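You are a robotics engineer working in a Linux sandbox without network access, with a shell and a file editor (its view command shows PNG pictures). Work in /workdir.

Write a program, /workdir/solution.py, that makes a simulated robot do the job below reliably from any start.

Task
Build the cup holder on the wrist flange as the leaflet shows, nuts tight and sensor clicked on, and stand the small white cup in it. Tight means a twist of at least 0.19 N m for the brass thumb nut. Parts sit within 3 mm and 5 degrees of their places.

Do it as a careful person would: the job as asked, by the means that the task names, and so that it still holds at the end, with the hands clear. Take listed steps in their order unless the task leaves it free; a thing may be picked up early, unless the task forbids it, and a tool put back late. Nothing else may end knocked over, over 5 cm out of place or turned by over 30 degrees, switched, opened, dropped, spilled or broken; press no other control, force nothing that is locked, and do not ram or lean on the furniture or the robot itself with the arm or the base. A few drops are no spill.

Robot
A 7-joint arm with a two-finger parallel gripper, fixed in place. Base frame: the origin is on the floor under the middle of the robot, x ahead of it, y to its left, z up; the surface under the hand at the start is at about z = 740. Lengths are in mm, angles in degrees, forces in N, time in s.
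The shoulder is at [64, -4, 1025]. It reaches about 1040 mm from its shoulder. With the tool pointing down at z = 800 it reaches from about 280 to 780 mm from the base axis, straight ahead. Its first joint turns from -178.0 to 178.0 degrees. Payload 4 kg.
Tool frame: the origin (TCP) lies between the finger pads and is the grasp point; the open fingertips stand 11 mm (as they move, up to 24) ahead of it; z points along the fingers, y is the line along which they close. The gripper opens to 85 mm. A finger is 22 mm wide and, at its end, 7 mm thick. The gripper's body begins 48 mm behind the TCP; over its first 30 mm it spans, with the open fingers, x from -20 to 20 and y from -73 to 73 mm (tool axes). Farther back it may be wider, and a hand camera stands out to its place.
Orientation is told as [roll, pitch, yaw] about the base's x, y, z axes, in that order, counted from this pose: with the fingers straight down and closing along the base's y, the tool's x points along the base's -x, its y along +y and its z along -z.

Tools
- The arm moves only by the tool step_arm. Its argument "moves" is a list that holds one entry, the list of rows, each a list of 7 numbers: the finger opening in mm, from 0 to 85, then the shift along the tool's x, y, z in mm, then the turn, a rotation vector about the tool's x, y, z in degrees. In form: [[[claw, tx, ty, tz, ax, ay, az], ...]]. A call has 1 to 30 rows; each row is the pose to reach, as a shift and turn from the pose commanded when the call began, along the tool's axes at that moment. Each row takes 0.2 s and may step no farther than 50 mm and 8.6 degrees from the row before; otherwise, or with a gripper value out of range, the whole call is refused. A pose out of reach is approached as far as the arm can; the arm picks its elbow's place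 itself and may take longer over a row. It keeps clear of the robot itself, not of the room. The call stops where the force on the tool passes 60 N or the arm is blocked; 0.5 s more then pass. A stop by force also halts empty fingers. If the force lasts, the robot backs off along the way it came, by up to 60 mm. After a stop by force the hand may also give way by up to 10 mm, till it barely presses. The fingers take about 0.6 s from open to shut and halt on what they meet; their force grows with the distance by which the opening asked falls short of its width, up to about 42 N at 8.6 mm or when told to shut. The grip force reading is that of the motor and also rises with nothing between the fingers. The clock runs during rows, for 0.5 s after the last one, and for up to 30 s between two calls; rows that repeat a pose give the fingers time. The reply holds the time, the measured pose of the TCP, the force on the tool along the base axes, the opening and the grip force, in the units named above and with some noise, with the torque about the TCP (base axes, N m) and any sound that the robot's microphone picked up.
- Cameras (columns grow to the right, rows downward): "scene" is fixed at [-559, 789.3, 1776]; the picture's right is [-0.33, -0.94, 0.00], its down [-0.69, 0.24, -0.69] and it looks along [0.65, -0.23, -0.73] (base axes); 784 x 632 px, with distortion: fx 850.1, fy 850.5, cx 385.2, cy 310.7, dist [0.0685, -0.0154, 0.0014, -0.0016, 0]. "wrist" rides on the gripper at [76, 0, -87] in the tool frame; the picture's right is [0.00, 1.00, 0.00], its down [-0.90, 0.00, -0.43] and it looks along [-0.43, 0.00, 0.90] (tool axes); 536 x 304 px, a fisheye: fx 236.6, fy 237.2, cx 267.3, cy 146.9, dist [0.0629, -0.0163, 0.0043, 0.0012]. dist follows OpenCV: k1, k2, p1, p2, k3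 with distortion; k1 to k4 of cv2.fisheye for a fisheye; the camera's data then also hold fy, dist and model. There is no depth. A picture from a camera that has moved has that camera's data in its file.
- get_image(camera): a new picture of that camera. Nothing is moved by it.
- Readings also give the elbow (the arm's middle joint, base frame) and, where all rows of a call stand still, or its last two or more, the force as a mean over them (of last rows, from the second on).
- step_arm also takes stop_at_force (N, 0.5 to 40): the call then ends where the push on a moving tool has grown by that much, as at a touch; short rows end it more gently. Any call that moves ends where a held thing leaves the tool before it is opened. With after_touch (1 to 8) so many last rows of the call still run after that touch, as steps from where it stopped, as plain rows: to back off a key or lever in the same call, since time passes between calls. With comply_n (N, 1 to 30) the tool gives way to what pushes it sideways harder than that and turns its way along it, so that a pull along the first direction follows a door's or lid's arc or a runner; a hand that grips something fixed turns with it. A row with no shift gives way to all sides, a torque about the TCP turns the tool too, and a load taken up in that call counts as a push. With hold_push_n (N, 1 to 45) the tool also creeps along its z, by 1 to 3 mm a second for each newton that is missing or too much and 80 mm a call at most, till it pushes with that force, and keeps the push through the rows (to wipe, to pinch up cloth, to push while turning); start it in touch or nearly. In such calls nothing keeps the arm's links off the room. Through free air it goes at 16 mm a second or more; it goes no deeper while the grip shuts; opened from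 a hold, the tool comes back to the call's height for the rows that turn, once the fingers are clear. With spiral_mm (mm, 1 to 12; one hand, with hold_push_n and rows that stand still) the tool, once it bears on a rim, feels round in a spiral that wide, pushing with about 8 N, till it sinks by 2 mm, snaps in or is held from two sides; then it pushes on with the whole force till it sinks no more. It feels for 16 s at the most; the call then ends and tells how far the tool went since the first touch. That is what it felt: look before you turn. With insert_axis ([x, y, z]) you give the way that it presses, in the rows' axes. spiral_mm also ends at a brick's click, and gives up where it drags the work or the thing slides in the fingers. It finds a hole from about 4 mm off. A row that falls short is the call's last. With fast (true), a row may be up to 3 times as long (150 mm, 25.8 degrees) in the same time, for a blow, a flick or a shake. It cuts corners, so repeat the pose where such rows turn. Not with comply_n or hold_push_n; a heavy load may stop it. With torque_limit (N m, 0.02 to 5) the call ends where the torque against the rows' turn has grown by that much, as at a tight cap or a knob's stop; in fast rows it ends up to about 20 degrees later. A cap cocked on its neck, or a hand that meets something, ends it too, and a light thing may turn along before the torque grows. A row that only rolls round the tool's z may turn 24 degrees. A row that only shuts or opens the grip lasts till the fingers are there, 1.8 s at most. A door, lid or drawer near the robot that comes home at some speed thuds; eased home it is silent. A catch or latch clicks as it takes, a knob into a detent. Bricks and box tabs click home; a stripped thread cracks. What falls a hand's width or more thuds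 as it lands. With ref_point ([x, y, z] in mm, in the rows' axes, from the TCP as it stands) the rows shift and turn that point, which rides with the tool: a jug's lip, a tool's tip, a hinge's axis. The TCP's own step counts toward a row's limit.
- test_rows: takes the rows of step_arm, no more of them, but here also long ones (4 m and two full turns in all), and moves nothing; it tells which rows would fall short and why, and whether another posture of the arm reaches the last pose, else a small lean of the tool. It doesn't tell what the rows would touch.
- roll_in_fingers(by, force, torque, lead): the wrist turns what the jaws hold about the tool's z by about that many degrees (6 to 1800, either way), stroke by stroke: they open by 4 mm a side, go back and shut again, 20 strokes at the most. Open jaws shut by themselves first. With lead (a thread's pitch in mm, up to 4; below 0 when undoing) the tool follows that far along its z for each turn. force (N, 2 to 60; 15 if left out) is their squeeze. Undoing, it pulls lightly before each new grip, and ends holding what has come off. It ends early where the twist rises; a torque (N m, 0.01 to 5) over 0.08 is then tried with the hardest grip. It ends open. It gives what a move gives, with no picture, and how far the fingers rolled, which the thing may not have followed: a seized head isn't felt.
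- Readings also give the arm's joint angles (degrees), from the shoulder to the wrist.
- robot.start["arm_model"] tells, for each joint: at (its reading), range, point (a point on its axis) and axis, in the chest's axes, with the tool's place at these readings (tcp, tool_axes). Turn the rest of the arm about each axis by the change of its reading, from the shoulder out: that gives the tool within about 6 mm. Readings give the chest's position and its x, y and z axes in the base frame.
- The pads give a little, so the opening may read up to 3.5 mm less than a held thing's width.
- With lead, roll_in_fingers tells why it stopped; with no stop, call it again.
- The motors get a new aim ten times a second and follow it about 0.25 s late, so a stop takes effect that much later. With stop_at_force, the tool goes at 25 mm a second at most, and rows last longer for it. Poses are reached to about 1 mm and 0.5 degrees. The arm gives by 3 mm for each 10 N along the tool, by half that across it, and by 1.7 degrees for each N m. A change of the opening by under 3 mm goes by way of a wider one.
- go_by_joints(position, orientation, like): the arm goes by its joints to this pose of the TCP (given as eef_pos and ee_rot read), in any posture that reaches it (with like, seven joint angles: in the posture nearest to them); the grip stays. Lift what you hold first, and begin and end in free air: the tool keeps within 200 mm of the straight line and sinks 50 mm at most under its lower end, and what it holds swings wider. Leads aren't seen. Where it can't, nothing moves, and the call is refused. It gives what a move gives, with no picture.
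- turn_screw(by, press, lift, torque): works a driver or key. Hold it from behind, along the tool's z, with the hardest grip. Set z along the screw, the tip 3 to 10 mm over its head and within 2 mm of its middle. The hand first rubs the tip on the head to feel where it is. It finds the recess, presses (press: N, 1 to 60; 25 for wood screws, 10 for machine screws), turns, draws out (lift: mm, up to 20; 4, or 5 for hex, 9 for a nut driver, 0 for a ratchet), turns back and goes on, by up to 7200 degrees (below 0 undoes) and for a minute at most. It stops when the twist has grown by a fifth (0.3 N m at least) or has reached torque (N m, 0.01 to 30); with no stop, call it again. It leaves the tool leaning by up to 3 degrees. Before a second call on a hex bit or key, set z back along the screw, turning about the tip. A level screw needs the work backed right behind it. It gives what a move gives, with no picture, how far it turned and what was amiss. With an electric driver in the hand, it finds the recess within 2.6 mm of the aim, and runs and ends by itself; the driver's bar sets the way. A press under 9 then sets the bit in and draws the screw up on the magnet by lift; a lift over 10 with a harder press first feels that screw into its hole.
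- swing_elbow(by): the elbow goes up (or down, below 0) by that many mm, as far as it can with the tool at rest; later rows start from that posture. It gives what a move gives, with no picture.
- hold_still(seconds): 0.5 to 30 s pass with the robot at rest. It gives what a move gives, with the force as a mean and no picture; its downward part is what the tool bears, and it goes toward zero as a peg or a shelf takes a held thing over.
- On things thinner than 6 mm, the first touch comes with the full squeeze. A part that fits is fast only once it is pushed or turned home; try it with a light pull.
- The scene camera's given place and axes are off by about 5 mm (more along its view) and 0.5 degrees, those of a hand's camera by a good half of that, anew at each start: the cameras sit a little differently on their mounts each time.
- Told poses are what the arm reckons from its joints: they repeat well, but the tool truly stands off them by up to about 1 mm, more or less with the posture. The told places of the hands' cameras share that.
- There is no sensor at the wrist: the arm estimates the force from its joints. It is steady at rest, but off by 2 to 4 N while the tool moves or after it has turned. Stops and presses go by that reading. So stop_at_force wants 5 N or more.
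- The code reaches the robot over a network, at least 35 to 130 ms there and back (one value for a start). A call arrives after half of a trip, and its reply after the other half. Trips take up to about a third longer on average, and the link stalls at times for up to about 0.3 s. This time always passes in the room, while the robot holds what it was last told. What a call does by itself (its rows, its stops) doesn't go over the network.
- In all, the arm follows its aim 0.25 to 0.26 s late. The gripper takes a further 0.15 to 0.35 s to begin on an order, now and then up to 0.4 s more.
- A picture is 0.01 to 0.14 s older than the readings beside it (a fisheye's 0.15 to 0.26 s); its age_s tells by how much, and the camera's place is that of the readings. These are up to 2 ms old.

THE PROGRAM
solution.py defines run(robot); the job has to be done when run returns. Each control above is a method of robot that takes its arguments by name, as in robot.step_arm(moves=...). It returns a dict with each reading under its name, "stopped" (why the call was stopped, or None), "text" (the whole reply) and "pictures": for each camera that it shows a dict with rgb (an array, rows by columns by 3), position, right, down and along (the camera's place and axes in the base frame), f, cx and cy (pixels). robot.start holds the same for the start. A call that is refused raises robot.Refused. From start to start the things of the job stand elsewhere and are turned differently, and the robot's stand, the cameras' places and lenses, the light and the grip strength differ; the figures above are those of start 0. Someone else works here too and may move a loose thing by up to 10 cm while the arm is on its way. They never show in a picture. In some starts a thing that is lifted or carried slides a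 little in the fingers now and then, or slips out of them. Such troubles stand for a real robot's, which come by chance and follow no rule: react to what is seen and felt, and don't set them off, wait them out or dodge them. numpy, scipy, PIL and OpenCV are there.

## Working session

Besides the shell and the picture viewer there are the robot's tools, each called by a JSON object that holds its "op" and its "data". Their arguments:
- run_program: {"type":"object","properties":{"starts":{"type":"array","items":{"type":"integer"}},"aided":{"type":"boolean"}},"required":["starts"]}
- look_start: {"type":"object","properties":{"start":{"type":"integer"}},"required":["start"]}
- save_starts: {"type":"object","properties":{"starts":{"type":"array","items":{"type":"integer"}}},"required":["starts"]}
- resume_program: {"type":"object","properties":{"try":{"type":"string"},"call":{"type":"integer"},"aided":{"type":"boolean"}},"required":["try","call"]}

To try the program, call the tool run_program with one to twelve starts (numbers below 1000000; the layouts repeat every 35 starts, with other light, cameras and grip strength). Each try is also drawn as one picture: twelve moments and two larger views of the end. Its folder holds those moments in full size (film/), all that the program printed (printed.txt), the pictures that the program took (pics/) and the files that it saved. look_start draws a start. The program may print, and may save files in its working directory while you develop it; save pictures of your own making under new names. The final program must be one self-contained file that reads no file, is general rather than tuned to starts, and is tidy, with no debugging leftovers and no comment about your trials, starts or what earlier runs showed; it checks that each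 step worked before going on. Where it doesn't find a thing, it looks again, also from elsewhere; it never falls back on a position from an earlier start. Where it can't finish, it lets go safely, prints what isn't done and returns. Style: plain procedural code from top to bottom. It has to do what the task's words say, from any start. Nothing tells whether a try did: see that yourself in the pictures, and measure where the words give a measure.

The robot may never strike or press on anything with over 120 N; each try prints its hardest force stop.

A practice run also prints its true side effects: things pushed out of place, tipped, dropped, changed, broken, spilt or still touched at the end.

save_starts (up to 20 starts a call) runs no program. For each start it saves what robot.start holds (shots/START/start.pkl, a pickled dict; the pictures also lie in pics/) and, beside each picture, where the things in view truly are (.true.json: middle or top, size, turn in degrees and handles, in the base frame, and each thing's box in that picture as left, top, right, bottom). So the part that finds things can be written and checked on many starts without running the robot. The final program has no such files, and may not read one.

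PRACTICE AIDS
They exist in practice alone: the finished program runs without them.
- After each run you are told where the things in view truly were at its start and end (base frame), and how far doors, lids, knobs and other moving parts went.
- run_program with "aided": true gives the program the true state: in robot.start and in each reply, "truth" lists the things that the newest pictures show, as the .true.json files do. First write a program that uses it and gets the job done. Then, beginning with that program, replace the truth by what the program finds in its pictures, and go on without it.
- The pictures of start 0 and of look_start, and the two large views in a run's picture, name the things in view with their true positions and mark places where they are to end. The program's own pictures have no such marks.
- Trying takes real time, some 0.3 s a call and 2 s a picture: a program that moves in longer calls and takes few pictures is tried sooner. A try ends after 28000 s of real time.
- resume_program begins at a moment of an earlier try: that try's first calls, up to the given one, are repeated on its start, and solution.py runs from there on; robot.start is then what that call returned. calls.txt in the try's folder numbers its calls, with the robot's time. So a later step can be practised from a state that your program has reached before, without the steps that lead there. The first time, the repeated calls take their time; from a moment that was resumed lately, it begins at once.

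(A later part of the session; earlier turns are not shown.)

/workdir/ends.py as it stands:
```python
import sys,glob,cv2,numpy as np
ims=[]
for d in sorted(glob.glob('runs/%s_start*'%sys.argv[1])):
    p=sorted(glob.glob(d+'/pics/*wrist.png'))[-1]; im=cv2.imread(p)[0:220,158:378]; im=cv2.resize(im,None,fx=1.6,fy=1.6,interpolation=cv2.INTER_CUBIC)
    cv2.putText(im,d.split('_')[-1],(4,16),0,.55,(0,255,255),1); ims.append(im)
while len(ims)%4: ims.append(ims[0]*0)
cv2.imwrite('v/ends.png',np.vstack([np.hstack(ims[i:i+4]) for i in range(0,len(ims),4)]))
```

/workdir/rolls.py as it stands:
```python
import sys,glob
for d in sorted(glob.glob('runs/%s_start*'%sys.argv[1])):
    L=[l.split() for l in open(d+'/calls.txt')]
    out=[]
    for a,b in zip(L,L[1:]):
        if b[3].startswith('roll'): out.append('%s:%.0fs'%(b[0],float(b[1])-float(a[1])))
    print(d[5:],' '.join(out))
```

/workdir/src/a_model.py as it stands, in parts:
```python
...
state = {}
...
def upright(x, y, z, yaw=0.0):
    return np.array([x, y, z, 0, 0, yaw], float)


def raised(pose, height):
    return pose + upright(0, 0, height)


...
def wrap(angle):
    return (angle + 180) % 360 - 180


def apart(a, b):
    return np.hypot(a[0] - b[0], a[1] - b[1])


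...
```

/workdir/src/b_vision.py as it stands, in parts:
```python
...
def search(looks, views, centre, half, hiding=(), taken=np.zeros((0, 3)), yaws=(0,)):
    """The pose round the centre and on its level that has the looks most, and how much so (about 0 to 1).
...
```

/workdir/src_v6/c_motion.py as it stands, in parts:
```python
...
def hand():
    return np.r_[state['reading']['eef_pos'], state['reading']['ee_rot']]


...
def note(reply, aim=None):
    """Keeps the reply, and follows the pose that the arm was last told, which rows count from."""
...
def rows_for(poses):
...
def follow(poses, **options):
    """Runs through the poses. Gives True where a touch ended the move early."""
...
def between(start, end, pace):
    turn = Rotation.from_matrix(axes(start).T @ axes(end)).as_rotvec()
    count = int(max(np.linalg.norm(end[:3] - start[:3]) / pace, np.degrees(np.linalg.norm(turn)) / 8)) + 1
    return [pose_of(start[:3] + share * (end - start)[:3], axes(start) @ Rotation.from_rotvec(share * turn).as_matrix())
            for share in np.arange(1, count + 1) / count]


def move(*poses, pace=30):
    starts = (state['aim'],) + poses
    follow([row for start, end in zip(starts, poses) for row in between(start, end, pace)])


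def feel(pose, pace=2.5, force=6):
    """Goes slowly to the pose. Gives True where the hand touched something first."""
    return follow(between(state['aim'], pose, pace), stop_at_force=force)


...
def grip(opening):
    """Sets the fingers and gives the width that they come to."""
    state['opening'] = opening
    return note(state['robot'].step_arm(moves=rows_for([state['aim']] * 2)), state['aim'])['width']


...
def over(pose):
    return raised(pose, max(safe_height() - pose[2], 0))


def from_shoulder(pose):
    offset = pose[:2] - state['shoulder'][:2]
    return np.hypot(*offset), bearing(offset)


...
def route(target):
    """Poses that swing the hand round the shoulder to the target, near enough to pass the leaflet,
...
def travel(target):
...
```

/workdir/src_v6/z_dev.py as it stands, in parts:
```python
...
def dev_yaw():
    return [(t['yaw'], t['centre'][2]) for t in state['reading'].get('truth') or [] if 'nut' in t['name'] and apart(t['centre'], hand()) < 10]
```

{"op": "run_program", "data": {"starts": [165,160,116,119,132,114,117,113,136,124,133,120], "aided": false}}

```text
start 165: the program ran to its end; ended at 790 s after 309 calls; force stops 0; side effects: none; picture: runs/029_start165/film.png
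truly, at the start (base frame, mm): brass centring pin middle [211.0, 314.0, 760.0], turned 144.0 degrees; black spacer plate middle [131.0, 718.0, 746.0], turned -54.0 degrees; beige ring arm middle [315.0, 595.0, 750.0], turned 70.0 degrees; blue ring liner middle [333.0, 220.0, 752.0], turned -90.0 degrees; small white vanilla cup middle [424.0, 311.0, 781.0], turned 118.0 degrees; brass thumb nut middle [-1.0, 582.0, 747.0], turned -73.0 degrees; brass thumb nut middle [555.0, 414.0, 747.0], turned 6.0 degrees; orange cup sensor middle [566.0, 201.0, 751.0], turned -84.0 degrees; steel pin block middle [120.0, 431.0, 748.0], turned -45.0 degrees
truly, at the end (base frame, mm): brass centring pin middle [346.0, 432.0, 828.0], turned 129.0 degrees; black spacer plate middle [346.0, 432.0, 826.0], turned -45.0 degrees; beige ring arm middle [381.0, 397.0, 842.0], turned -45.0 degrees; blue ring liner middle [412.0, 367.0, 838.0], turned -7.0 degrees; small white vanilla cup middle [413.0, 365.0, 870.0], turned 148.0 degrees; brass thumb nut middle [368.0, 453.0, 851.0], turned -148.0 degrees; brass thumb nut middle [325.0, 410.0, 851.0], turned -5.0 degrees; orange cup sensor middle [378.0, 401.0, 856.0], turned 35.0 degrees; leaflet middle [605.0, 610.0, 873.0], turned -46.0 degrees; steel pin block middle [120.0, 431.0, 748.0], turned -45.0 degrees
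The cup holder is built and the cup stands in it.

start 160: the program ran to its end; ended at 852 s after 323 calls; force stops 0; side effects: none; picture: runs/029_start160/film.png
truly, at the start (base frame, mm): brass centring pin middle [393.0, 643.0, 760.0], turned -180.0 degrees; black spacer plate middle [237.0, 573.0, 746.0], turned 174.0 degrees; beige ring arm middle [155.0, 819.0, 750.0], turned -156.0 degrees; blue ring liner middle [324.0, 380.0, 752.0], turned -160.0 degrees; small white vanilla cup middle [458.0, 166.0, 781.0], turned 37.0 degrees; brass thumb nut middle [91.0, 563.0, 747.0], turned -92.0 degrees; brass thumb nut middle [503.0, 418.0, 747.0], turned 75.0 degrees; orange cup sensor middle [496.0, 235.0, 751.0], turned 74.0 degrees; steel pin block middle [120.0, 502.0, 748.0], turned -45.0 degrees
truly, at the end (base frame, mm): brass centring pin middle [346.0, 502.0, 828.0], turned -106.0 degrees; black spacer plate middle [347.0, 502.0, 826.0], turned 134.0 degrees; beige ring arm middle [381.0, 468.0, 842.0], turned -45.0 degrees; blue ring liner middle [411.0, 438.0, 838.0], turned -55.0 degrees; small white vanilla cup middle [411.0, 438.0, 870.0], turned 142.0 degrees; brass thumb nut middle [325.0, 481.0, 851.0], turned -162.0 degrees; brass thumb nut middle [368.0, 523.0, 851.0], turned 69.0 degrees; orange cup sensor middle [378.0, 472.0, 856.0], turned 179.0 degrees; leaflet middle [647.0, 573.0, 873.0], turned -47.0 degrees; steel pin block middle [120.0, 502.0, 748.0], turned -45.0 degrees
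The cup holder is built and the cup stands in it.

start 116: the program ran to its end; ended at 866 s after 373 calls; force stops 0; side effects: none; picture: runs/029_start116/film.png
truly, at the start (base frame, mm): brass centring pin middle [331.0, 574.0, 760.0], turned -134.0 degrees; black spacer plate middle [-47.0, 533.0, 746.0], turned 51.0 degrees; beige ring arm middle [35.0, 825.0, 750.0], turned 112.0 degrees; blue ring liner middle [179.0, 471.0, 752.0], turned 147.0 degrees; small white vanilla cup middle [313.0, 282.0, 781.0], turned 110.0 degrees; brass thumb nut middle [275.0, 384.0, 747.0], turned -3.0 degrees; brass thumb nut middle [78.0, 423.0, 747.0], turned 161.0 degrees; orange cup sensor middle [624.0, 336.0, 751.0], turned 59.0 degrees; leaflet middle [489.0, 661.0, 873.0], turned -44.0 degrees
truly, at the end (base frame, mm): brass centring pin middle [276.0, 502.0, 828.0], turned -148.0 degrees; black spacer plate middle [276.0, 503.0, 826.0], turned -45.0 degrees; beige ring arm middle [311.0, 468.0, 842.0], turned -45.0 degrees; blue ring liner middle [341.0, 438.0, 838.0], turned -137.0 degrees; small white vanilla cup middle [341.0, 437.0, 870.0], turned -161.0 degrees; brass thumb nut middle [297.0, 523.0, 851.0], turned -27.0 degrees; brass thumb nut middle [255.0, 481.0, 851.0], turned 91.0 degrees; orange cup sensor middle [307.0, 472.0, 856.0], turned -169.0 degrees; leaflet middle [489.0, 661.0, 873.0], turned -44.0 degrees; steel pin block middle [50.0, 502.0, 748.0], turned -45.0 degrees
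Trying again: the sensor slipped out of the fingers
Trying again: the sensor slipped out of the fingers
Trying again: the sensor slipped out of the fingers
The cup holder is built and the cup stands in it.

start 119: the program ran to its end; ended at 714 s after 265 calls; force stops 0; side effects: none; picture: runs/029_start119/film.png
truly, at the start (base frame, mm): brass centring pin middle [212.0, 374.0, 760.0], turned -50.0 degrees; black spacer plate middle [187.0, 587.0, 746.0], turned -66.0 degrees; beige ring arm middle [269.0, 675.0, 750.0], turned 132.0 degrees; blue ring liner middle [485.0, 487.0, 752.0], turned -147.0 degrees; small white vanilla cup middle [323.0, 336.0, 781.0], turned 23.0 degrees; brass thumb nut middle [352.0, 262.0, 747.0], turned 140.0 degrees; brass thumb nut middle [252.0, 510.0, 747.0], turned -89.0 degrees; orange cup sensor middle [260.0, 449.0, 751.0], turned -3.0 degrees; steel pin block middle [120.0, 502.0, 748.0], turned -45.0 degrees
truly, at the end (base frame, mm): brass centring pin middle [346.0, 502.0, 828.0], turned -54.0 degrees; black spacer plate middle [346.0, 503.0, 826.0], turned -45.0 degrees; beige ring arm middle [382.0, 467.0, 842.0], turned -45.0 degrees; blue ring liner middle [412.0, 438.0, 838.0], turned -56.0 degrees; small white vanilla cup middle [410.0, 438.0, 870.0], turned 93.0 degrees; brass thumb nut middle [325.0, 481.0, 851.0], turned 72.0 degrees; brass thumb nut middle [368.0, 523.0, 851.0], turned 112.0 degrees; orange cup sensor middle [378.0, 471.0, 856.0], turned 73.0 degrees; leaflet middle [557.0, 678.0, 873.0], turned -36.0 degrees; steel pin block middle [120.0, 502.0, 748.0], turned -45.0 degrees
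The cup holder is built and the cup stands in it.

start 132: the program ran to its end; ended at 802 s after 315 calls; force stops 0; side effects: none; picture: runs/029_start132/film.png
truly, at the start (base frame, mm): brass centring pin middle [433.0, 471.0, 760.0], turned 117.0 degrees; black spacer plate middle [202.0, 480.0, 746.0], turned 87.0 degrees; beige ring arm middle [109.0, 868.0, 750.0], turned 65.0 degrees; blue ring liner middle [345.0, 368.0, 752.0], turned 56.0 degrees; small white vanilla cup middle [388.0, 263.0, 781.0], turned -26.0 degrees; brass thumb nut middle [324.0, 666.0, 747.0], turned -92.0 degrees; brass thumb nut middle [130.0, 666.0, 747.0], turned 162.0 degrees; orange cup sensor middle [317.0, 442.0, 751.0], turned 136.0 degrees
truly, at the end (base frame, mm): brass centring pin middle [311.0, 538.0, 828.0], turned 102.0 degrees; black spacer plate middle [312.0, 538.0, 826.0], turned 135.0 degrees; beige ring arm middle [346.0, 503.0, 842.0], turned -45.0 degrees; blue ring liner middle [376.0, 473.0, 838.0], turned 132.0 degrees; small white vanilla cup middle [376.0, 473.0, 870.0], turned 64.0 degrees; brass thumb nut middle [332.0, 559.0, 851.0], turned -136.0 degrees; brass thumb nut middle [290.0, 516.0, 851.0], turned 93.0 degrees; orange cup sensor middle [343.0, 506.0, 856.0], turned -10.0 degrees; leaflet middle [579.0, 662.0, 873.0], turned -40.0 degrees; steel pin block middle [85.0, 537.0, 748.0], turned -45.0 degrees
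The cup holder is built and the cup stands in it.

start 114: the program ran to its end; ended at 763 s after 310 calls; force stops 0; side effects: none; picture: runs/029_start114/film.png
truly, at the start (base frame, mm): brass centring pin middle [104.0, 651.0, 760.0], turned 156.0 degrees; black spacer plate middle [87.0, 535.0, 746.0], turned -130.0 degrees; beige ring arm middle [250.0, 587.0, 750.0], turned 143.0 degrees; blue ring liner middle [372.0, 165.0, 752.0], turned 32.0 degrees; small white vanilla cup middle [492.0, 361.0, 781.0], turned 91.0 degrees; brass thumb nut middle [263.0, 329.0, 747.0], turned 86.0 degrees; brass thumb nut middle [429.0, 495.0, 747.0], turned 52.0 degrees; orange cup sensor middle [147.0, 350.0, 751.0], turned -61.0 degrees; steel pin block middle [120.0, 431.0, 748.0], turned -45.0 degrees
truly, at the end (base frame, mm): brass centring pin middle [347.0, 431.0, 828.0], turned 111.0 degrees; black spacer plate middle [347.0, 432.0, 826.0], turned 135.0 degrees; beige ring arm middle [382.0, 396.0, 842.0], turned -45.0 degrees; blue ring liner middle [412.0, 366.0, 838.0], turned 137.0 degrees; small white vanilla cup middle [411.0, 366.0, 870.0], turned -163.0 degrees; brass thumb nut middle [325.0, 410.0, 851.0], turned 64.0 degrees; brass thumb nut middle [368.0, 453.0, 851.0], turned 25.0 degrees; orange cup sensor middle [378.0, 400.0, 856.0], turned -1.0 degrees; leaflet middle [507.0, 644.0, 873.0], turned -47.0 degrees; steel pin block middle [120.0, 431.0, 748.0], turned -45.0 degrees
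Trying again: the arm slipped out of the fingers
The cup holder is built and the cup stands in it.

start 117: the program ran to its end; ended at 729 s after 266 calls; force stops 0; side effects: none; picture: runs/029_start117/film.png
truly, at the start (base frame, mm): brass centring pin middle [129.0, 411.0, 760.0], turned 100.0 degrees; black spacer plate middle [126.0, 562.0, 746.0], turned -101.0 degrees; beige ring arm middle [337.0, 568.0, 750.0], turned -19.0 degrees; blue ring liner middle [564.0, 420.0, 752.0], turned -43.0 degrees; small white vanilla cup middle [562.0, 296.0, 781.0], turned 118.0 degrees; brass thumb nut middle [434.0, 108.0, 747.0], turned 77.0 degrees; brass thumb nut middle [116.0, 452.0, 747.0], turned 41.0 degrees; orange cup sensor middle [489.0, 402.0, 751.0], turned 116.0 degrees
truly, at the end (base frame, mm): brass centring pin middle [417.0, 432.0, 828.0], turned 70.0 degrees; black spacer plate middle [418.0, 432.0, 826.0], turned -45.0 degrees; beige ring arm middle [453.0, 397.0, 842.0], turned -45.0 degrees; blue ring liner middle [483.0, 367.0, 838.0], turned 47.0 degrees; small white vanilla cup middle [482.0, 367.0, 870.0], turned -123.0 degrees; brass thumb nut middle [396.0, 410.0, 851.0], turned 73.0 degrees; brass thumb nut middle [438.0, 453.0, 851.0], turned -36.0 degrees; orange cup sensor middle [449.0, 401.0, 856.0], turned -103.0 degrees; leaflet middle [572.0, 673.0, 873.0], turned -38.0 degrees; steel pin block middle [191.0, 431.0, 748.0], turned -45.0 degrees
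The cup holder is built and the cup stands in it.

start 113: the program ran to its end; ended at 734 s after 267 calls; force stops 0; side effects: none; picture: runs/029_start113/film.png
truly, at the start (base frame, mm): brass centring pin middle [608.0, 158.0, 760.0], turned 75.0 degrees; black spacer plate middle [421.0, 506.0, 746.0], turned -88.0 degrees; beige ring arm middle [670.0, 458.0, 750.0], turned 122.0 degrees; blue ring liner middle [389.0, 49.0, 752.0], turned -112.0 degrees; small white vanilla cup middle [586.0, 38.0, 781.0], turned 122.0 degrees; brass thumb nut middle [317.0, 33.0, 747.0], turned -91.0 degrees; brass thumb nut middle [411.0, 230.0, 747.0], turned -91.0 degrees; orange cup sensor middle [563.0, -163.0, 751.0], turned 114.0 degrees; steel pin block middle [340.0, 320.0, 748.0], turned -90.0 degrees
truly, at the end (base frame, mm): brass centring pin middle [500.0, 160.0, 828.0], turned 60.0 degrees; black spacer plate middle [500.0, 160.0, 826.0], turned -90.0 degrees; beige ring arm middle [500.0, 110.0, 842.0], turned -90.0 degrees; blue ring liner middle [501.0, 68.0, 838.0], turned -36.0 degrees; small white vanilla cup middle [500.0, 69.0, 870.0], turned -163.0 degrees; brass thumb nut middle [470.0, 160.0, 851.0], turned -121.0 degrees; brass thumb nut middle [530.0, 160.0, 851.0], turned -133.0 degrees; orange cup sensor middle [500.0, 116.0, 856.0], turned -141.0 degrees; leaflet middle [799.0, 24.0, 873.0], turned -94.0 degrees; steel pin block middle [340.0, 320.0, 748.0], turned -90.0 degrees
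The cup holder is built and the cup stands in it.

start 136: the program ran to its end; ended at 1267 s after 368 calls; force stops 0; side effects: none; picture: runs/029_start136/film.png
truly, at the start (base frame, mm): brass centring pin middle [507.0, 282.0, 760.0], turned -42.0 degrees; black spacer plate middle [710.0, 299.0, 746.0], turned -87.0 degrees; beige ring arm middle [541.0, 459.0, 750.0], turned -72.0 degrees; blue ring liner middle [819.0, 116.0, 752.0], turned -166.0 degrees; small white vanilla cup middle [837.0, -42.0, 781.0], turned -93.0 degrees; brass thumb nut middle [701.0, 73.0, 747.0], turned 167.0 degrees; brass thumb nut middle [581.0, 115.0, 747.0], turned 85.0 degrees; orange cup sensor middle [611.0, 319.0, 751.0], turned -75.0 degrees
truly, at the end (base frame, mm): brass centring pin middle [665.0, 184.0, 828.0], turned -28.0 degrees; black spacer plate middle [665.0, 185.0, 826.0], turned -45.0 degrees; beige ring arm middle [700.0, 149.0, 842.0], turned -45.0 degrees; blue ring liner middle [730.0, 120.0, 838.0], turned -79.0 degrees; small white vanilla cup middle [729.0, 120.0, 870.0], turned -7.0 degrees; brass thumb nut middle [686.0, 205.0, 851.0], turned -136.0 degrees; brass thumb nut middle [643.0, 163.0, 851.0], turned 97.0 degrees; orange cup sensor middle [696.0, 153.0, 856.0], turned 30.0 degrees; leaflet middle [952.0, 318.0, 873.0], turned -45.0 degrees; steel pin block middle [438.0, 184.0, 748.0], turned -45.0 degrees
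The cup holder is built and the cup stands in it.

start 124: the program ran to its end; ended at 783 s after 298 calls; force stops 0; side effects: none; picture: runs/029_start124/film.png
truly, at the start (base frame, mm): brass centring pin middle [480.0, 373.0, 760.0], turned -115.0 degrees; black spacer plate middle [283.0, 469.0, 746.0], turned 100.0 degrees; beige ring arm middle [262.0, 679.0, 750.0], turned 122.0 degrees; blue ring liner middle [479.0, 153.0, 752.0], turned -131.0 degrees; small white vanilla cup middle [605.0, 363.0, 781.0], turned 44.0 degrees; brass thumb nut middle [541.0, 275.0, 747.0], turned 120.0 degrees; brass thumb nut middle [673.0, 191.0, 747.0], turned 8.0 degrees; orange cup sensor middle [451.0, 331.0, 751.0], turned 103.0 degrees; steel pin block middle [191.0, 431.0, 748.0], turned -45.0 degrees
truly, at the end (base frame, mm): brass centring pin middle [417.0, 432.0, 828.0], turned -55.0 degrees; black spacer plate middle [417.0, 432.0, 826.0], turned 135.0 degrees; beige ring arm middle [452.0, 396.0, 842.0], turned -45.0 degrees; blue ring liner middle [481.0, 367.0, 838.0], turned -25.0 degrees; small white vanilla cup middle [482.0, 366.0, 870.0], turned 149.0 degrees; brass thumb nut middle [438.0, 453.0, 851.0], turned 58.0 degrees; brass thumb nut middle [396.0, 410.0, 851.0], turned 4.0 degrees; orange cup sensor middle [448.0, 400.0, 856.0], turned 170.0 degrees; leaflet middle [700.0, 559.0, 873.0], turned -39.0 degrees; steel pin block middle [191.0, 431.0, 748.0], turned -45.0 degrees
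The cup holder is built and the cup stands in it.

start 133: the program ran to its end; ended at 786 s after 299 calls; force stops 0; side effects: none; picture: runs/029_start133/film.png
truly, at the start (base frame, mm): brass centring pin middle [143.0, 667.0, 760.0], turned 106.0 degrees; black spacer plate middle [45.0, 640.0, 746.0], turned 113.0 degrees; beige ring arm middle [234.0, 775.0, 750.0], turned -176.0 degrees; blue ring liner middle [224.0, 491.0, 752.0], turned 21.0 degrees; small white vanilla cup middle [422.0, 448.0, 781.0], turned -128.0 degrees; brass thumb nut middle [344.0, 470.0, 747.0], turned -71.0 degrees; brass thumb nut middle [548.0, 419.0, 747.0], turned -91.0 degrees; orange cup sensor middle [426.0, 596.0, 751.0], turned 118.0 degrees; steel pin block middle [156.0, 537.0, 748.0], turned -45.0 degrees
truly, at the end (base frame, mm): brass centring pin middle [382.0, 538.0, 828.0], turned 77.0 degrees; black spacer plate middle [382.0, 538.0, 826.0], turned 135.0 degrees; beige ring arm middle [417.0, 502.0, 842.0], turned -45.0 degrees; blue ring liner middle [448.0, 472.0, 838.0], turned 80.0 degrees; small white vanilla cup middle [447.0, 473.0, 870.0], turned -67.0 degrees; brass thumb nut middle [403.0, 559.0, 851.0], turned -97.0 degrees; brass thumb nut middle [361.0, 516.0, 851.0], turned -119.0 degrees; orange cup sensor middle [413.0, 506.0, 856.0], turned -165.0 degrees; leaflet middle [584.0, 752.0, 873.0], turned -42.0 degrees; steel pin block middle [156.0, 537.0, 748.0], turned -45.0 degrees
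The cup holder is built and the cup stands in it.

start 120: the program ran to its end; ended at 960 s after 447 calls; force stops 0; side effects: none; picture: runs/029_start120/film.png
truly, at the start (base frame, mm): brass centring pin middle [63.0, 569.0, 760.0], turned 54.0 degrees; black spacer plate middle [319.0, 741.0, 746.0], turned -94.0 degrees; beige ring arm middle [120.0, 768.0, 750.0], turned -10.0 degrees; blue ring liner middle [494.0, 300.0, 752.0], turned 142.0 degrees; small white vanilla cup middle [609.0, 327.0, 781.0], turned -23.0 degrees; brass thumb nut middle [435.0, 609.0, 747.0], turned -95.0 degrees; brass thumb nut middle [260.0, 565.0, 747.0], turned -150.0 degrees; orange cup sensor middle [115.0, 605.0, 751.0], turned 132.0 degrees; steel pin block middle [156.0, 537.0, 748.0], turned -45.0 degrees
truly, at the end (base frame, mm): brass centring pin middle [382.0, 538.0, 828.0], turned 10.0 degrees; black spacer plate middle [382.0, 538.0, 826.0], turned -45.0 degrees; beige ring arm middle [417.0, 503.0, 842.0], turned -45.0 degrees; blue ring liner middle [447.0, 474.0, 838.0], turned -128.0 degrees; small white vanilla cup middle [447.0, 473.0, 870.0], turned 90.0 degrees; brass thumb nut middle [403.0, 559.0, 851.0], turned -53.0 degrees; brass thumb nut middle [361.0, 516.0, 851.0], turned 144.0 degrees; orange cup sensor middle [413.0, 507.0, 856.0], turned -168.0 degrees; leaflet middle [606.0, 721.0, 873.0], turned -42.0 degrees; steel pin block middle [156.0, 537.0, 748.0], turned -45.0 degrees
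Trying again: the cup has shifted in the fingers
The cup holder is built and the cup stands in it.
```

```bash
cd /workdir && python rolls.py 029 && python ends.py 029 && for d in runs/029_*; do echo $d $(ls $d/pics/*wrist.png | wc -l); done
```

```text
029_start113 150:63s 151:72s 152:41s 163:13s 187:63s 188:72s 189:50s 198:12s
029_start114 197:62s 198:72s 199:49s 208:11s 229:63s 230:60s 231:53s 241:12s
029_start116 164:62s 165:72s 166:50s 175:13s 196:63s 197:72s 198:49s 207:13s
029_start117 154:62s 155:72s 156:49s 165:12s 186:63s 187:72s 188:49s 197:14s
029_start119 153:62s 154:72s 155:49s 164:11s 185:63s 186:72s 187:49s 196:12s
029_start120 311:62s 312:60s 313:63s 322:12s 343:63s 344:72s 345:50s 354:12s
029_start124 185:63s 186:73s 187:50s 196:12s 217:63s 218:73s 219:40s 229:12s
029_start132 202:63s 203:72s 204:51s 213:12s 234:63s 235:73s 236:49s 245:13s
029_start133 187:62s 188:72s 189:51s 198:13s 219:63s 220:59s 221:63s 230:13s
029_start136 202:63s 203:72s 204:40s 214:68s 235:63s 236:72s 237:64s 238:62s 248:73s 258:68s 267:58s 277:51s
029_start160 210:62s 211:72s 212:50s 221:12s 242:63s 243:72s 244:50s 253:50s
029_start165 150:62s 151:72s 152:49s 161:12s 229:63s 230:72s 231:50s 240:15s
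runs/029_start113 49
runs/029_start114 61
runs/029_start116 73
runs/029_start117 49
runs/029_start119 49
runs/029_start120 82
runs/029_start124 54
runs/029_start132 55
runs/029_start133 52
runs/029_start136 58
runs/029_start160 59
runs/029_start165 59
```

View /workdir/v/ends.png

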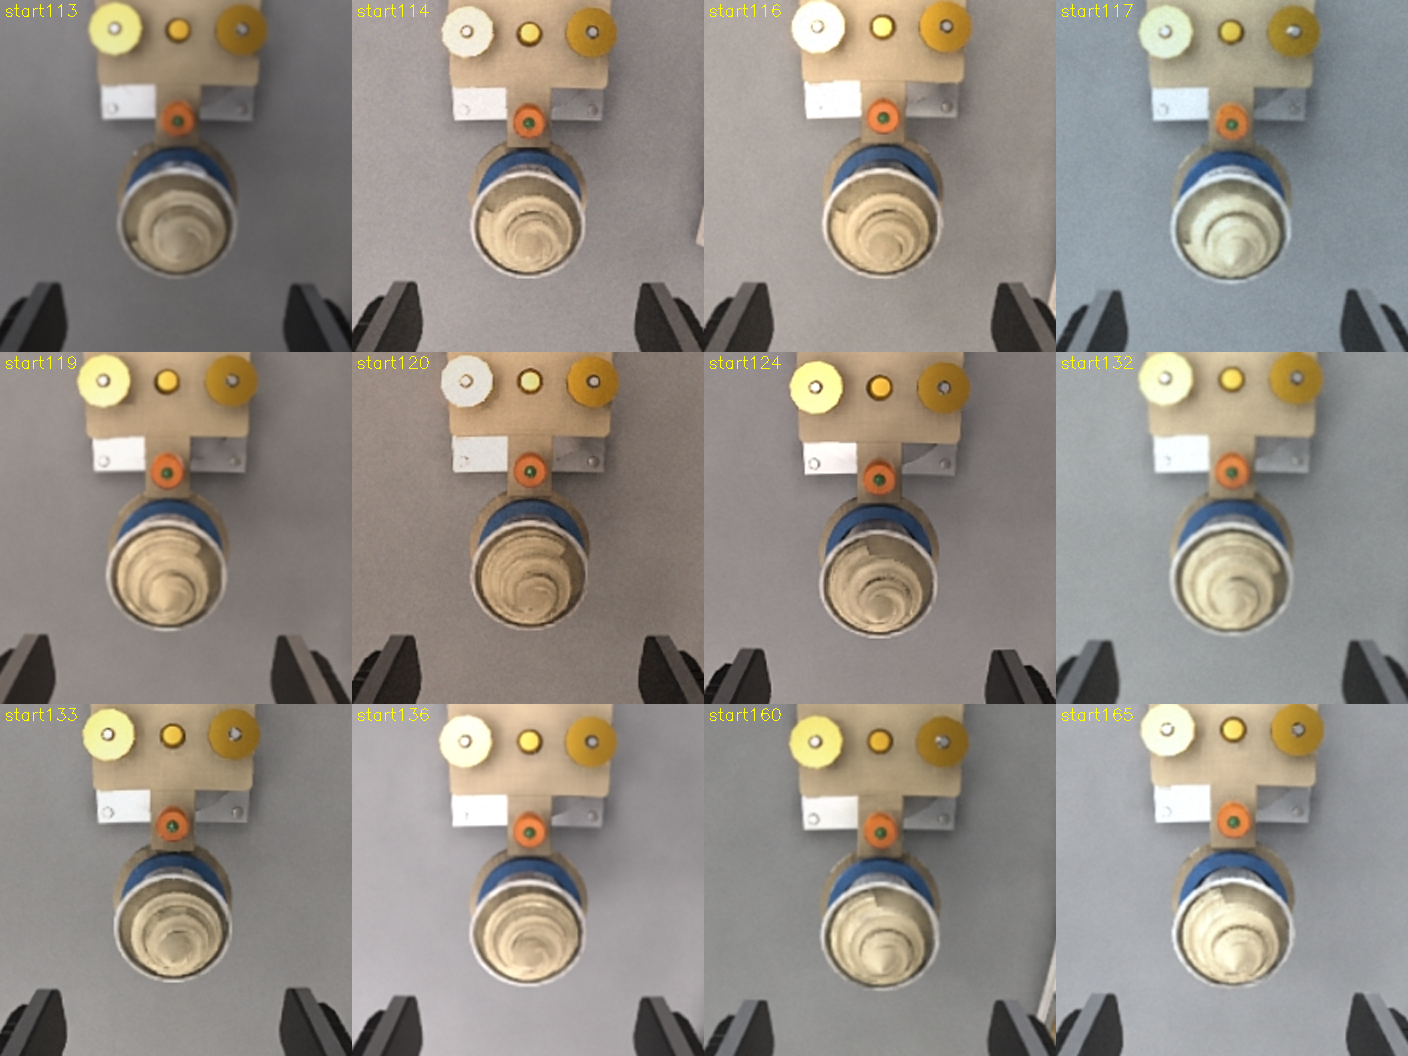

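```bash
cd /workdir && awk '$1>=228 && $1<=282' runs/029_start136/calls.txt | awk '{printf "%s:%s:%s ", $1,$2,substr($4,1,4)}'; echo; grep -h -E "rolled|wring>|roll_on" runs/025_start101/out.txt | cut -c1-330 | head -60; cat t50.py
```

```text
228:550.8:step 229:550.9:test 230:552.9:step 231:553.9:step 232:555.0:hold 233:555.1:get_ 234:557.8:step 235:620.7:roll 236:692.6:roll 237:757.0:roll 238:818.6:roll 239:820.1:step 240:820.2:test 241:825.0:step 242:826.0:step 243:826.8:step 244:828.8:step 245:830.2:step 246:833.2:step 247:834.6:step 248:907.6:roll 249:909.1:step 250:909.2:test 251:913.9:step 252:914.9:step 253:915.6:step 254:917.6:step 255:919.1:step 256:922.1:step 257:923.5:step 258:991.6:roll 259:993.4:step 260:993.5:test 261:996.7:step 262:997.6:step 263:999.6:step 264:1001.0:step 265:1004.0:step 266:1005.5:step 267:1064.0:roll 268:1065.8:step 269:1065.9:test 270:1070.5:step 271:1072.5:step 272:1073.3:step 273:1075.4:step 274:1077.0:step 275:1080.0:step 276:1081.8:step 277:1132.5:roll 278:1134.0:step 279:1135.1:hold 280:1135.2:get_ 281:1135.4:test 282:1140.0:step 
#     tighten><genexpr>>roll_on 306.9 [685.5, 205.5, 876.7] [-0.4, -0.4, 25.1] F [-2.7, 4.1, -0.8] Tz 0.13 w 37.8 0.1 j [32, -27, 79, -161] ['fingers rolled: 920.0', 'strokes: 6']  
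# rolled None [(-80.0, 855.0)]
#     tighten><genexpr>>roll_on 378.7 [685.8, 205.7, 874.1] [-0.7, 0.2, 25.2] F [-3.8, 3.7, 0.5] Tz 0.15 w 37.8 0.1 j [31, -25, 80, -162] ['fingers rolled: 900.0', 'strokes: 6']  
# rolled None [(101.0, 852.0)]
#     tighten><genexpr>>roll_on 418.2 [686.0, 206.1, 873.0] [-0.6, 0.7, 54.2] F [-1.9, 2.7, -0.5] Tz 0.27 w 37.8 0.1 j [25, -20, 79, -135] ['fingers rolled: 327.0', 'strokes: 4', 'stopped: the twist at the wrist rose to the torque asked for'] the twist at the wrist rose to the torque asked for 
# rolled the twist at the wrist rose to the torque asked for [(101.0, 851.0)]
#     wring>travel>follow 423.8 [685.6, 206.3, 917.2] [-0.3, 0.2, -148.3] F [1.3, -0.1, -1.4] Tz 0.17 w 40.3 0.0 j [-4, 3, 83, 12]   
#     wring>travel>follow 425.7 [686.0, 205.4, 917.4] [-0.1, 0.2, -101.6] F [1.4, 0.7, -0.5] Tz 0.26 w 40.3 0.0 j [-13, 10, 84, 56]   
#     wring>move>follow 426.4 [686.7, 206.2, 890.6] [0.2, -0.2, -101.7] F [0.3, 1.9, 0.1] Tz 0.07 w 40.3 0.4 j [-12, 11, 80, 55]   
#     wring>feel>follow 428.4 [686.1, 205.8, 872.3] [0.0, -0.3, -101.7] F [1.2, -0.1, 2.4] Tz 0.17 w 40.3 0.2 j [-12, 11, 78, 55]   
#     tighten>wring>grip 429.8 [686.0, 205.8, 872.6] [0.0, -0.3, -101.7] F [0.7, 0.2, 1.8] Tz 0.16 w 25.0 22.2 j [-12, 11, 78, 55]   
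#     tighten>wring>follow 432.7 [686.5, 205.4, 872.3] [-0.2, 0.1, 168.8] F [3.8, -2.0, 1.6] Tz 0.29 w 24.3 21.2 j [5, -4, 76, -27]   
#     tighten>wring>grip 434.0 [686.0, 206.3, 872.2] [-0.2, 0.1, 168.3] F [0.9, -1.3, 1.6] Tz 0.12 w 33.6 0.0 j [5, -4, 76, -28]   
#     install>tighten>roll_on 449.6 [686.0, 205.4, 872.7] [-0.3, 0.1, 170.0] F [0.9, -2.0, 1.1] Tz 0.07 w 37.8 0.0 j [4, -4, 76, -26] ['fingers rolled: 52.0', 'strokes: 2', 'stopped: the twist at the wrist rose to the torque asked for'] the twist at the wrist rose to the torque asked for 
# rolled the twist at the wrist rose to the torque asked for [(99.0, 851.0)]
#     tighten><genexpr>>roll_on 717.1 [643.5, 163.0, 876.6] [-0.4, -0.6, 14.8] F [-4.5, 5.5, -0.3] Tz 0.17 w 37.8 0.0 j [38, -30, 72, -162] ['fingers rolled: 930.0', 'strokes: 6']  
# rolled None [(-179.0, 855.0)]
#     tighten><genexpr>>roll_on 789.3 [643.0, 163.3, 873.7] [-0.4, -0.4, 14.0] F [-4.7, 4.3, 0.7] Tz 0.16 w 37.8 0.1 j [38, -30, 72, -163] ['fingers rolled: 900.0', 'strokes: 6']  
# rolled None [(0.0, 852.0)]
#     tighten><genexpr>>roll_on 871.9 [643.5, 163.1, 873.2] [0.5, 0.7, 174.1] F [0.3, 0.4, -0.3] Tz 0.03 w 37.8 0.1 j [13, -10, 67, -15] ['fingers rolled: 593.0', 'strokes: 8']  
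# rolled None [(11.0, 851.0)]
#     tighten><genexpr>>roll_on 938.6 [643.4, 163.2, 873.1] [0.2, -0.3, -126.2] F [0.6, -0.1, -0.2] Tz -0.04 w 37.8 0.0 j [-8, 7, 68, 34] ['fingers rolled: 456.0', 'strokes: 8']  
# rolled None [(8.0, 851.0)]
#     tighten><genexpr>>roll_on 1008.5 [643.6, 163.0, 873.4] [0.9, -0.2, -129.6] F [-1.6, -1.1, 0.2] Tz 0.01 w 37.8 0.0 j [-7, 7, 67, 30] ['fingers rolled: 517.0', 'strokes: 8']  
# rolled None [(6.0, 851.0)]
#     tighten><genexpr>>roll_on 1095.2 [642.9, 163.1, 873.3] [0.8, 0.3, -161.6] F [-0.3, -0.3, 0.1] Tz 0.06 w 37.8 0.0 j [-1, 2, 67, 2] ['fingers rolled: 535.0', 'strokes: 10']  
# rolled None [(3.0, 851.0)]
#     tighten><genexpr>>roll_on 1181.0 [642.4, 162.7, 872.7] [0.6, 0.1, -161.9] F [-0.2, -0.8, 0.0] Tz 0.03 w 37.8 0.1 j [-3, 3, 67, 1] ['fingers rolled: 495.0', 'strokes: 10']  
# rolled None [(1.0, 851.0)]
#     wring>travel>follow 1200.6 [643.0, 163.5, 917.6] [-0.1, 0.0, -103.7] F [-0.9, 0.7, -0.7] Tz -0.05 w 40.0 0.1 j [-17, 13, 75, 53]   
#     wring>move>follow 1201.3 [643.4, 163.7, 889.3] [-0.1, -0.1, -103.8] F [-0.9, -0.2, 0.1] Tz 0.03 w 40.0 0.0 j [-17, 14, 71, 52]   
#     wring>feel>follow 1203.3 [643.5, 163.8, 872.9] [0.0, 0.0, -103.8] F [-0.9, 0.8, 0.1] Tz 0.08 w 40.0 0.0 j [-17, 14, 68, 52]   
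#     tighten>wring>grip 1204.6 [643.4, 163.7, 873.3] [0.0, 0.0, -103.8] F [-0.6, 1.2, -0.1] Tz 0.01 w 24.0 21.4 j [-17, 14, 68, 52]   
#     tighten>wring>follow 1207.7 [643.6, 162.7, 873.1] [0.1, -0.1, 166.0] F [0.9, -1.3, -1.0] Tz 0.12 w 24.0 22.3 j [4, -4, 68, -27]   
#     tighten>wring>grip 1208.8 [643.6, 163.6, 872.9] [0.1, -0.1, 166.0] F [1.4, 0.0, -1.6] Tz 0.03 w 34.6 0.1 j [4, -4, 68, -27]   
#     tighten><genexpr>>roll_on 1264.9 [643.2, 163.0, 873.3] [-0.1, 0.0, 130.3] F [1.4, 0.6, -0.6] Tz -0.03 w 36.8 0.1 j [22, -18, 69, -54] ['fingers rolled: 343.0', 'strokes: 7', 'stopped: the twist at the wrist rose to the torque asked for'] the twist at the wrist rose to the torque asked for 
# rolled the twist at the wrist rose to the torque asked for [(-1.0, 851.0)]
#     wring>travel>follow 1270.3 [642.9, 162.8, 917.0] [0.3, 0.0, -104.1] F [-0.7, 1.2, -0.7] Tz -0.08 w 39.7 0.1 j [-8, 6, 73, 57]   
#     wring>move>follow 1271.2 [643.3, 162.9, 889.6] [-0.2, -0.1, -104.2] F [0.9, 0.0, -1.0] Tz -0.06 w 39.7 0.0 j [-8, 6, 70, 57]   
#     wring>feel>follow 1273.2 [642.8, 163.8, 872.3] [-0.2, -0.1, -104.2] F [-0.6, 1.6, 1.4] Tz 0.08 w 39.7 0.1 j [-8, 6, 68, 56]   
#     tighten>wring>grip 1274.7 [643.7, 163.8, 872.9] [-0.2, -0.1, -104.2] F [-0.5, 1.1, 1.1] Tz -0.02 w 24.3 21.4 j [-8, 6, 68, 56]   
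#     tighten>wring>follow 1277.6 [643.4, 162.8, 872.7] [-0.1, 0.1, 166.0] F [0.8, -3.7, -0.1] Tz 0.08 w 24.3 21.6 j [14, -12, 68, -22]   
#     tighten>wring>grip 1279.0 [643.2, 163.8, 872.8] [-0.1, 0.1, 166.0] F [0.6, -0.8, -0.4] Tz -0.02 w 34.6 0.1 j [14, -12, 68, -22]   
#     install>tighten>roll_on 1346.2 [643.4, 163.0, 872.8] [-0.3, 0.5, -171.8] F [-0.3, -0.5, 0.3] Tz 0.0 w 37.8 0.1 j [2, -2, 66, -6] ['fingers rolled: 513.0', 'strokes: 7', 'stopped: the twist at the wrist rose to the torque asked for'] the twist at the wrist rose to the torque asked for 
# rolled the twist at the wrist rose to the torque asked for [(-2.0, 851.0)]
import glob,re
for d in sorted(glob.glob('runs/0*')):
    try: L=open(d+'/out.txt').read().split('\n')
    except: continue
    out='';g=''
    for i,l in enumerate(L):
        if 'tighten>grip' in l and ' w 2' in l: g=l.split(' w ')[1].split()[1]; out+=' [H%s]'%g
        if l.startswith('# rolled'):
            m=re.search(r"fingers rolled: ([\d.]+)', 'strokes: (\d+)",L[i-1])
            k='-' if 'None' in l else 'T' if 'asked' in l else 'S'+''.join(re.findall(r'([\d.]+) N m',l)) if 'N m' in l else '?'+l[8:60]
            y=re.findall(r'\((-?[\d.]+), ([\d.]+)\)',l)
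            out+=' %s%s(%s)'%(k,' '+m.group(1)[:-2] if m else '', '%s,%s'%(y[0][0][:-2],y[0][1][1:-2]) if y else '')
        if l.startswith('# on seat') and 'nut' in l: out+=' ||\n     '
    if out: print(d[5:],out[:700])
```

```bash
cd /workdir && cat src/a_model.py src/b_vision.py src/c_motion.py src/d_work.py src/z_dev.py > solution.py && cat >> solution.py <<'E'


def run(robot):
    model = robot.start['arm_model'] if 'arm_model' in robot.start else None
    state.update(robot=robot, opening=38, held=None, clicked=False, mount=np.zeros(6), shoulder=np.array([64., -4, 1025]))
    note(robot.start)
    print(robot.start['text'])

    def yaw():
        r = robot.get_image(camera='wrist')
        return [(t['yaw'], t['centre']) for t in r.get('truth') or [] if 'nut' in t['name'] and apart(t['centre'], hand()) < 12]

    def tz(s=0.5):
        r = note(robot.hold_still(seconds=s), state['aim'])
        return r['wrist_torque'][2]

    pose = upright(643.2, 163.2, 872.6, from_shoulder([643.2, 163.2] * np.ones(2))[1] + 240)
    grip(40)
    move(raised(state['aim'], 30))
    print('nut', yaw())
    travel(over(pose)); move(raised(pose, 16)); feel(pose)
    for limit in (0.12, 0.19, 0.22, 0.25):
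        for opening in (34, 0):
            grip(opening)
            before, start = tz(), state['aim']
            rows = rows_for([start + upright(0, 0, 0, -2 * k) for k in range(1, 16)])
            r = note(robot.step_arm(moves=rows, torque_limit=limit))
            turned_by = wrap(hand()[5] - start[5])
            a, b, c = r['wrist_torque'][2], tz(), tz(2)
            force = state['reading']['gripper_force']
            grip(34)
            print('limit', limit, 'opening', opening, 'grip', force, 'turned %.1f' % turned_by, 'Tz', before, a, b, c, 'open', tz(), '|', r['stopped'], yaw())
            move(pose)
    for torque in (0.2, 0.22):
        r = note(robot.roll_in_fingers(by=360, lead=1, torque=torque))
        print('roll', torque, r['text'].split('\n')[-3:], yaw())
        grip(34); move(raised(state['aim'], 30)); travel(over(pose)); move(raised(pose, 16)); feel(pose)
E
```

```text
(no output)
```

{"op": "resume_program", "data": {"try": "029_start136", "call": 277, "aided": true}}

```text
start 136: the program ran to its end; ended at 1348 s after 99 calls; force stops 0; side effects: none; picture: runs/030_start136/film.png
truly, at the start (base frame, mm): brass centring pin middle [507.0, 282.0, 760.0], turned -42.0 degrees; black spacer plate middle [710.0, 299.0, 746.0], turned -87.0 degrees; beige ring arm middle [541.0, 459.0, 750.0], turned -72.0 degrees; blue ring liner middle [819.0, 116.0, 752.0], turned -166.0 degrees; small white vanilla cup middle [837.0, -42.0, 781.0], turned -93.0 degrees; brass thumb nut middle [701.0, 73.0, 747.0], turned 167.0 degrees; brass thumb nut middle [581.0, 115.0, 747.0], turned 85.0 degrees; orange cup sensor middle [611.0, 319.0, 751.0], turned -75.0 degrees
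truly, at the end (base frame, mm): brass centring pin middle [665.0, 184.0, 828.0], turned -28.0 degrees; black spacer plate middle [665.0, 185.0, 826.0], turned -45.0 degrees; beige ring arm middle [700.0, 149.0, 842.0], turned -45.0 degrees; blue ring liner middle [658.0, -40.0, 752.0], turned 146.0 degrees; small white vanilla cup middle [837.0, -42.0, 781.0], turned -93.0 degrees; brass thumb nut middle [686.0, 205.0, 851.0], turned -136.0 degrees; brass thumb nut middle [643.0, 163.0, 851.0], turned 95.0 degrees; orange cup sensor middle [611.0, 319.0, 751.0], turned -75.0 degrees; steel pin block middle [438.0, 184.0, 748.0], turned -45.0 degrees; leaflet middle [952.0, 318.0, 873.0], turned -45.0 degrees
time_s: 1132.5
eef_pos: [643.6, 162.7, 873.1]
ee_rot: [0.2, 0.2, 49.7]
wrist_force: [1.4, -1.3, -2.0]
mean force: [1.23, -1.54, -1.64]
wrist_torque: [0.34, 0.03, -0.11]
width: 37.5
gripper_force: 0.0
joint angles: [29.5, 50.8, 30.9, 64.4, -24.9, 71.2, -130.5]
elbow: [349.1, 156.0, 1288.0]
chest position: [-0.0, 0.0, 1024.8]
chest axes: [[1.0, 0.0, 0.0], [0.0, 1.0, 0.0], [0.0, 0.0, 1.0]]
fingers rolled: 477.0
strokes: 5
stopped: the twist at the wrist rose to the torque asked for
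nut [(97.0, [643.0, 163.0, 851.0])]
limit 0.12 opening 34 grip 0.1 turned -29.6 Tz 0.11 0.06 0.05 0.05 open 0.04 | None [(97.0, [643.0, 163.0, 851.0])]
limit 0.12 opening 0 grip 20.9 turned -0.3 Tz -0.07 0.03 -0.02 0.05 open 0.0 | stopped in row 2: the torque grew by the amount asked; the commanded pose is now the measured one [(97.0, [643.0, 163.0, 851.0])]
limit 0.19 opening 34 grip 0.0 turned -30.2 Tz -0.02 0.01 0.03 0.04 open 0.02 | None [(97.0, [643.0, 163.0, 851.0])]
limit 0.19 opening 0 grip 20.3 turned -26.4 Tz 0.15 -0.03 0.03 0.02 open -0.04 | stopped in row 14: the torque grew by the amount asked; the commanded pose is now the measured one [(97.0, [643.0, 163.0, 851.0])]
limit 0.22 opening 34 grip 0.0 turned -30.1 Tz -0.04 0.05 0.07 0.07 open 0.09 | None [(97.0, [643.0, 163.0, 851.0])]
limit 0.22 opening 0 grip 21.1 turned -29.6 Tz 0.0 0.24 0.22 0.14 open 0.03 | None [(96.0, [643.0, 163.0, 851.0])]
limit 0.25 opening 34 grip 0.1 turned -30.1 Tz 0.04 -0.03 -0.03 -0.04 open -0.04 | None [(96.0, [643.0, 163.0, 851.0])]
limit 0.25 opening 0 grip 20.9 turned -29.8 Tz 0.07 0.28 0.28 0.29 open 0.11 | None [(96.0, [643.0, 163.0, 851.0])]
roll 0.2 ['fingers rolled: 251.0', 'strokes: 4', 'stopped: the twist at the wrist rose to the torque asked for'] [(95.0, [643.0, 163.0, 851.0])]
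roll 0.22 ['chest axes: [[1.0, 0.0, 0.0], [0.0, 1.0, 0.0], [0.0, 0.0, 1.0]]', 'fingers rolled: 360.0', 'strokes: 6'] [(95.0, [643.0, 163.0, 851.0])]
```

```bash
cd /workdir && cp solution.py exp_torque.py && cp final_029.py solution.py
```

```text
(no output)
```

```bash
cd /workdir && python - <<'E'
import glob,re,numpy as np
rows=[]
for d in sorted(glob.glob('runs/0*')):
    try: L=open(d+'/out.txt').read().split('\n')
    except: continue
    g=[];out=''
    for i,l in enumerate(L):
        m=re.search(r' w (2[3-5][\d.]*) ([\d.]+) j',l)
        if m and ('wring' in l or 'tighten' in l or 'insert' in l) and float(m.group(2))>12: g.append(float(m.group(2)))
        if l.startswith('# rolled'):
            m=re.search(r"fingers rolled: ([\d.]+)', 'strokes: (\d+)",L[i-1])
            k='-' if 'None' in l else 'T' if 'asked' in l else 'S'+''.join(re.findall(r'([\d.]+) N m',l)) if 'N m' in l else '?'+l[8:60]
            y=re.findall(r'\((-?[\d.]+), ([\d.]+)\)',l)
            if not y or y[0][1]=='851.0' or k!='-': out+=' %s%s(%s)'%(k,' '+m.group(1)[:-2] if m else '', y[0][0][:-2] if y else '')
        if l.startswith('# on seat') and 'nut' in l: out+=' ||'
    if out and g: rows.append((np.median(g),d[5:],out[:230]))
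for r in sorted(rows): print('%.1f'%r[0],r[1],r[2])
E
```

```text
19.7 025_start13  - 600(-34) - 321(-37) T 2(-37) - 540(-41) T 513(-44) || T 451(122) T 82(120) ||
20.7 021_start7  T 367(129) - 360(127) T 238(126) - 360(124) - 720(122) - 492(120) S0.29 502(119) - 360(118) - 720(117) - 720(115) - 360(114) - 462(114) - 602(113) - 382(112) - 370(111) T 116(111) - 360(111) - 596(110) T 137(110) - 360(110) - 540
21.6 025_start101  T 327(101) T 52(99) || - 593(11) - 456(8) - 517(6) - 535(3) - 495(1) T 343(-1) T 513(-2) ||
21.7 021_start101  S0.27 320(100) - 360(96) T 727(92) - 360(90) - 711(88) - 540(86) - 720(84) S0.28 680(82) - 360(82) - 720(80) - 360(80) - 890(78) T 418(78) - 360(77) T 408(77) - 360(76) S0.28 408(76) S0.29 228(75) || S0.28 360(-136) - 360(-139) -
22.8 025_start19  T 373(71) - 400(66) T 2(66) ||
22.9 017_start19  T 469(68) || S0.26 320(15) ||
22.9 017_start31  T 425(99) || T 320(-148) - 630(-154) - 570(-156) T 194(-157) T 195(-159) ||
23.0 025_start14  T 399(93) T 2(92) ||
24.9 025_start4  T 389(100) T 2(98) ||
28.7 021_start27  - 480(-128) - 537(-137) T 180(-140) T 249(-141) || T 612(89) - 360(86) - 315(84) T 2(84) T 30(84) ||
30.8 021_start100  T 373(66) T 2(65) || T 337(-135) T 2(-142) ||
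30.8 021_start15  T 579(-127) T 50(-130) || T 553(155) T 1(152) ||
32.8 017_start12  T 373(-29) || T 373(80) T 21(75) ||
33.7 021_start102  T 552(17) T 2(12) || T 399(49) T 1(46) ||
36.8 025_start1  T 383(152) T 1(137) ||
36.8 020_start2  T 373(-114) T 13(-121) || T 383(-63) T 284(-70) ||
36.8 025_start5  T 373(1) T 21(-11) ||
40.8 017_start28  T 579(-118) || T 398(-95) T 198(-104) T 2(-106) ||
40.8 021_start28  T 399(-118) T 17(-123) || T 373(-91) T 84(-95) ||
41.7 021_start17  T 373(52) T 1(42) || T 373(-62) T 231(-68) ||
41.8 025_start0  T 399(-122) T 21(-130) || T 322(-55) T 17(-66) ||
42.7 017_start8  T 517(-123) || T 373(-138) ||
42.7 017_start3  T 373(-81) || T 399(55) ||
42.7 025_start16  T 373(-172) T 2(176) || T 373(-28) T 1(-44) ||
42.8 021_start3  T 399(-82) T 240(-94) || T 398(58) T 2(50) ||
```

```bash
cd /workdir && cat src/a_model.py src/b_vision.py src/c_motion.py src/d_work.py src/z_dev.py > solution.py && cat >> solution.py <<'E'


def run(robot):
    state.update(robot=robot, opening=38, held=None, clicked=False, mount=np.zeros(6), shoulder=np.array([64., -4, 1025]))
    note(robot.start)
    note(robot.get_image(camera='wrist')) if False else robot.get_image(camera='wrist')
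    note(robot.hold_still(seconds=0.5))
    here = hand()[:2].round(1)
    print(hand(), dev_yaw())
    pose = upright(643.2, 163.2, 873.2, from_shoulder(here)[1] + 240)
    stalls = 0
    for stroke in range(8):
        grip(36)
        move(raised(state['aim'], 1))
        follow(route(pose)) if stroke == 0 else follow(between(state['aim'], pose + upright(0, 0, 0, -45), 9) + between(pose + upright(0, 0, 0, -45), pose, 9))
        grip(0)
        out, first = [], dev_yaw()
        for k in range(18):
            target = pose + upright(0, 0, 0, -5 * (k + 1))
            r = note(robot.step_arm(moves=rows_for([target])), target)
            out.append('%s:%.2f' % (int(dev_yaw()[0][0]) if dev_yaw() else '?', r['wrist_torque'][2]))
        last = dev_yaw()
        grip(36)
        print(stroke, 'grip', r['gripper_force'], ' '.join(out), 'open', state['reading']['wrist_torque'][2], last)
        stalls += bool(first and last and abs(wrap(first[0][0] - last[0][0])) < 6)
        if stalls == 3:
            break
E
```

```text
(no output)
```

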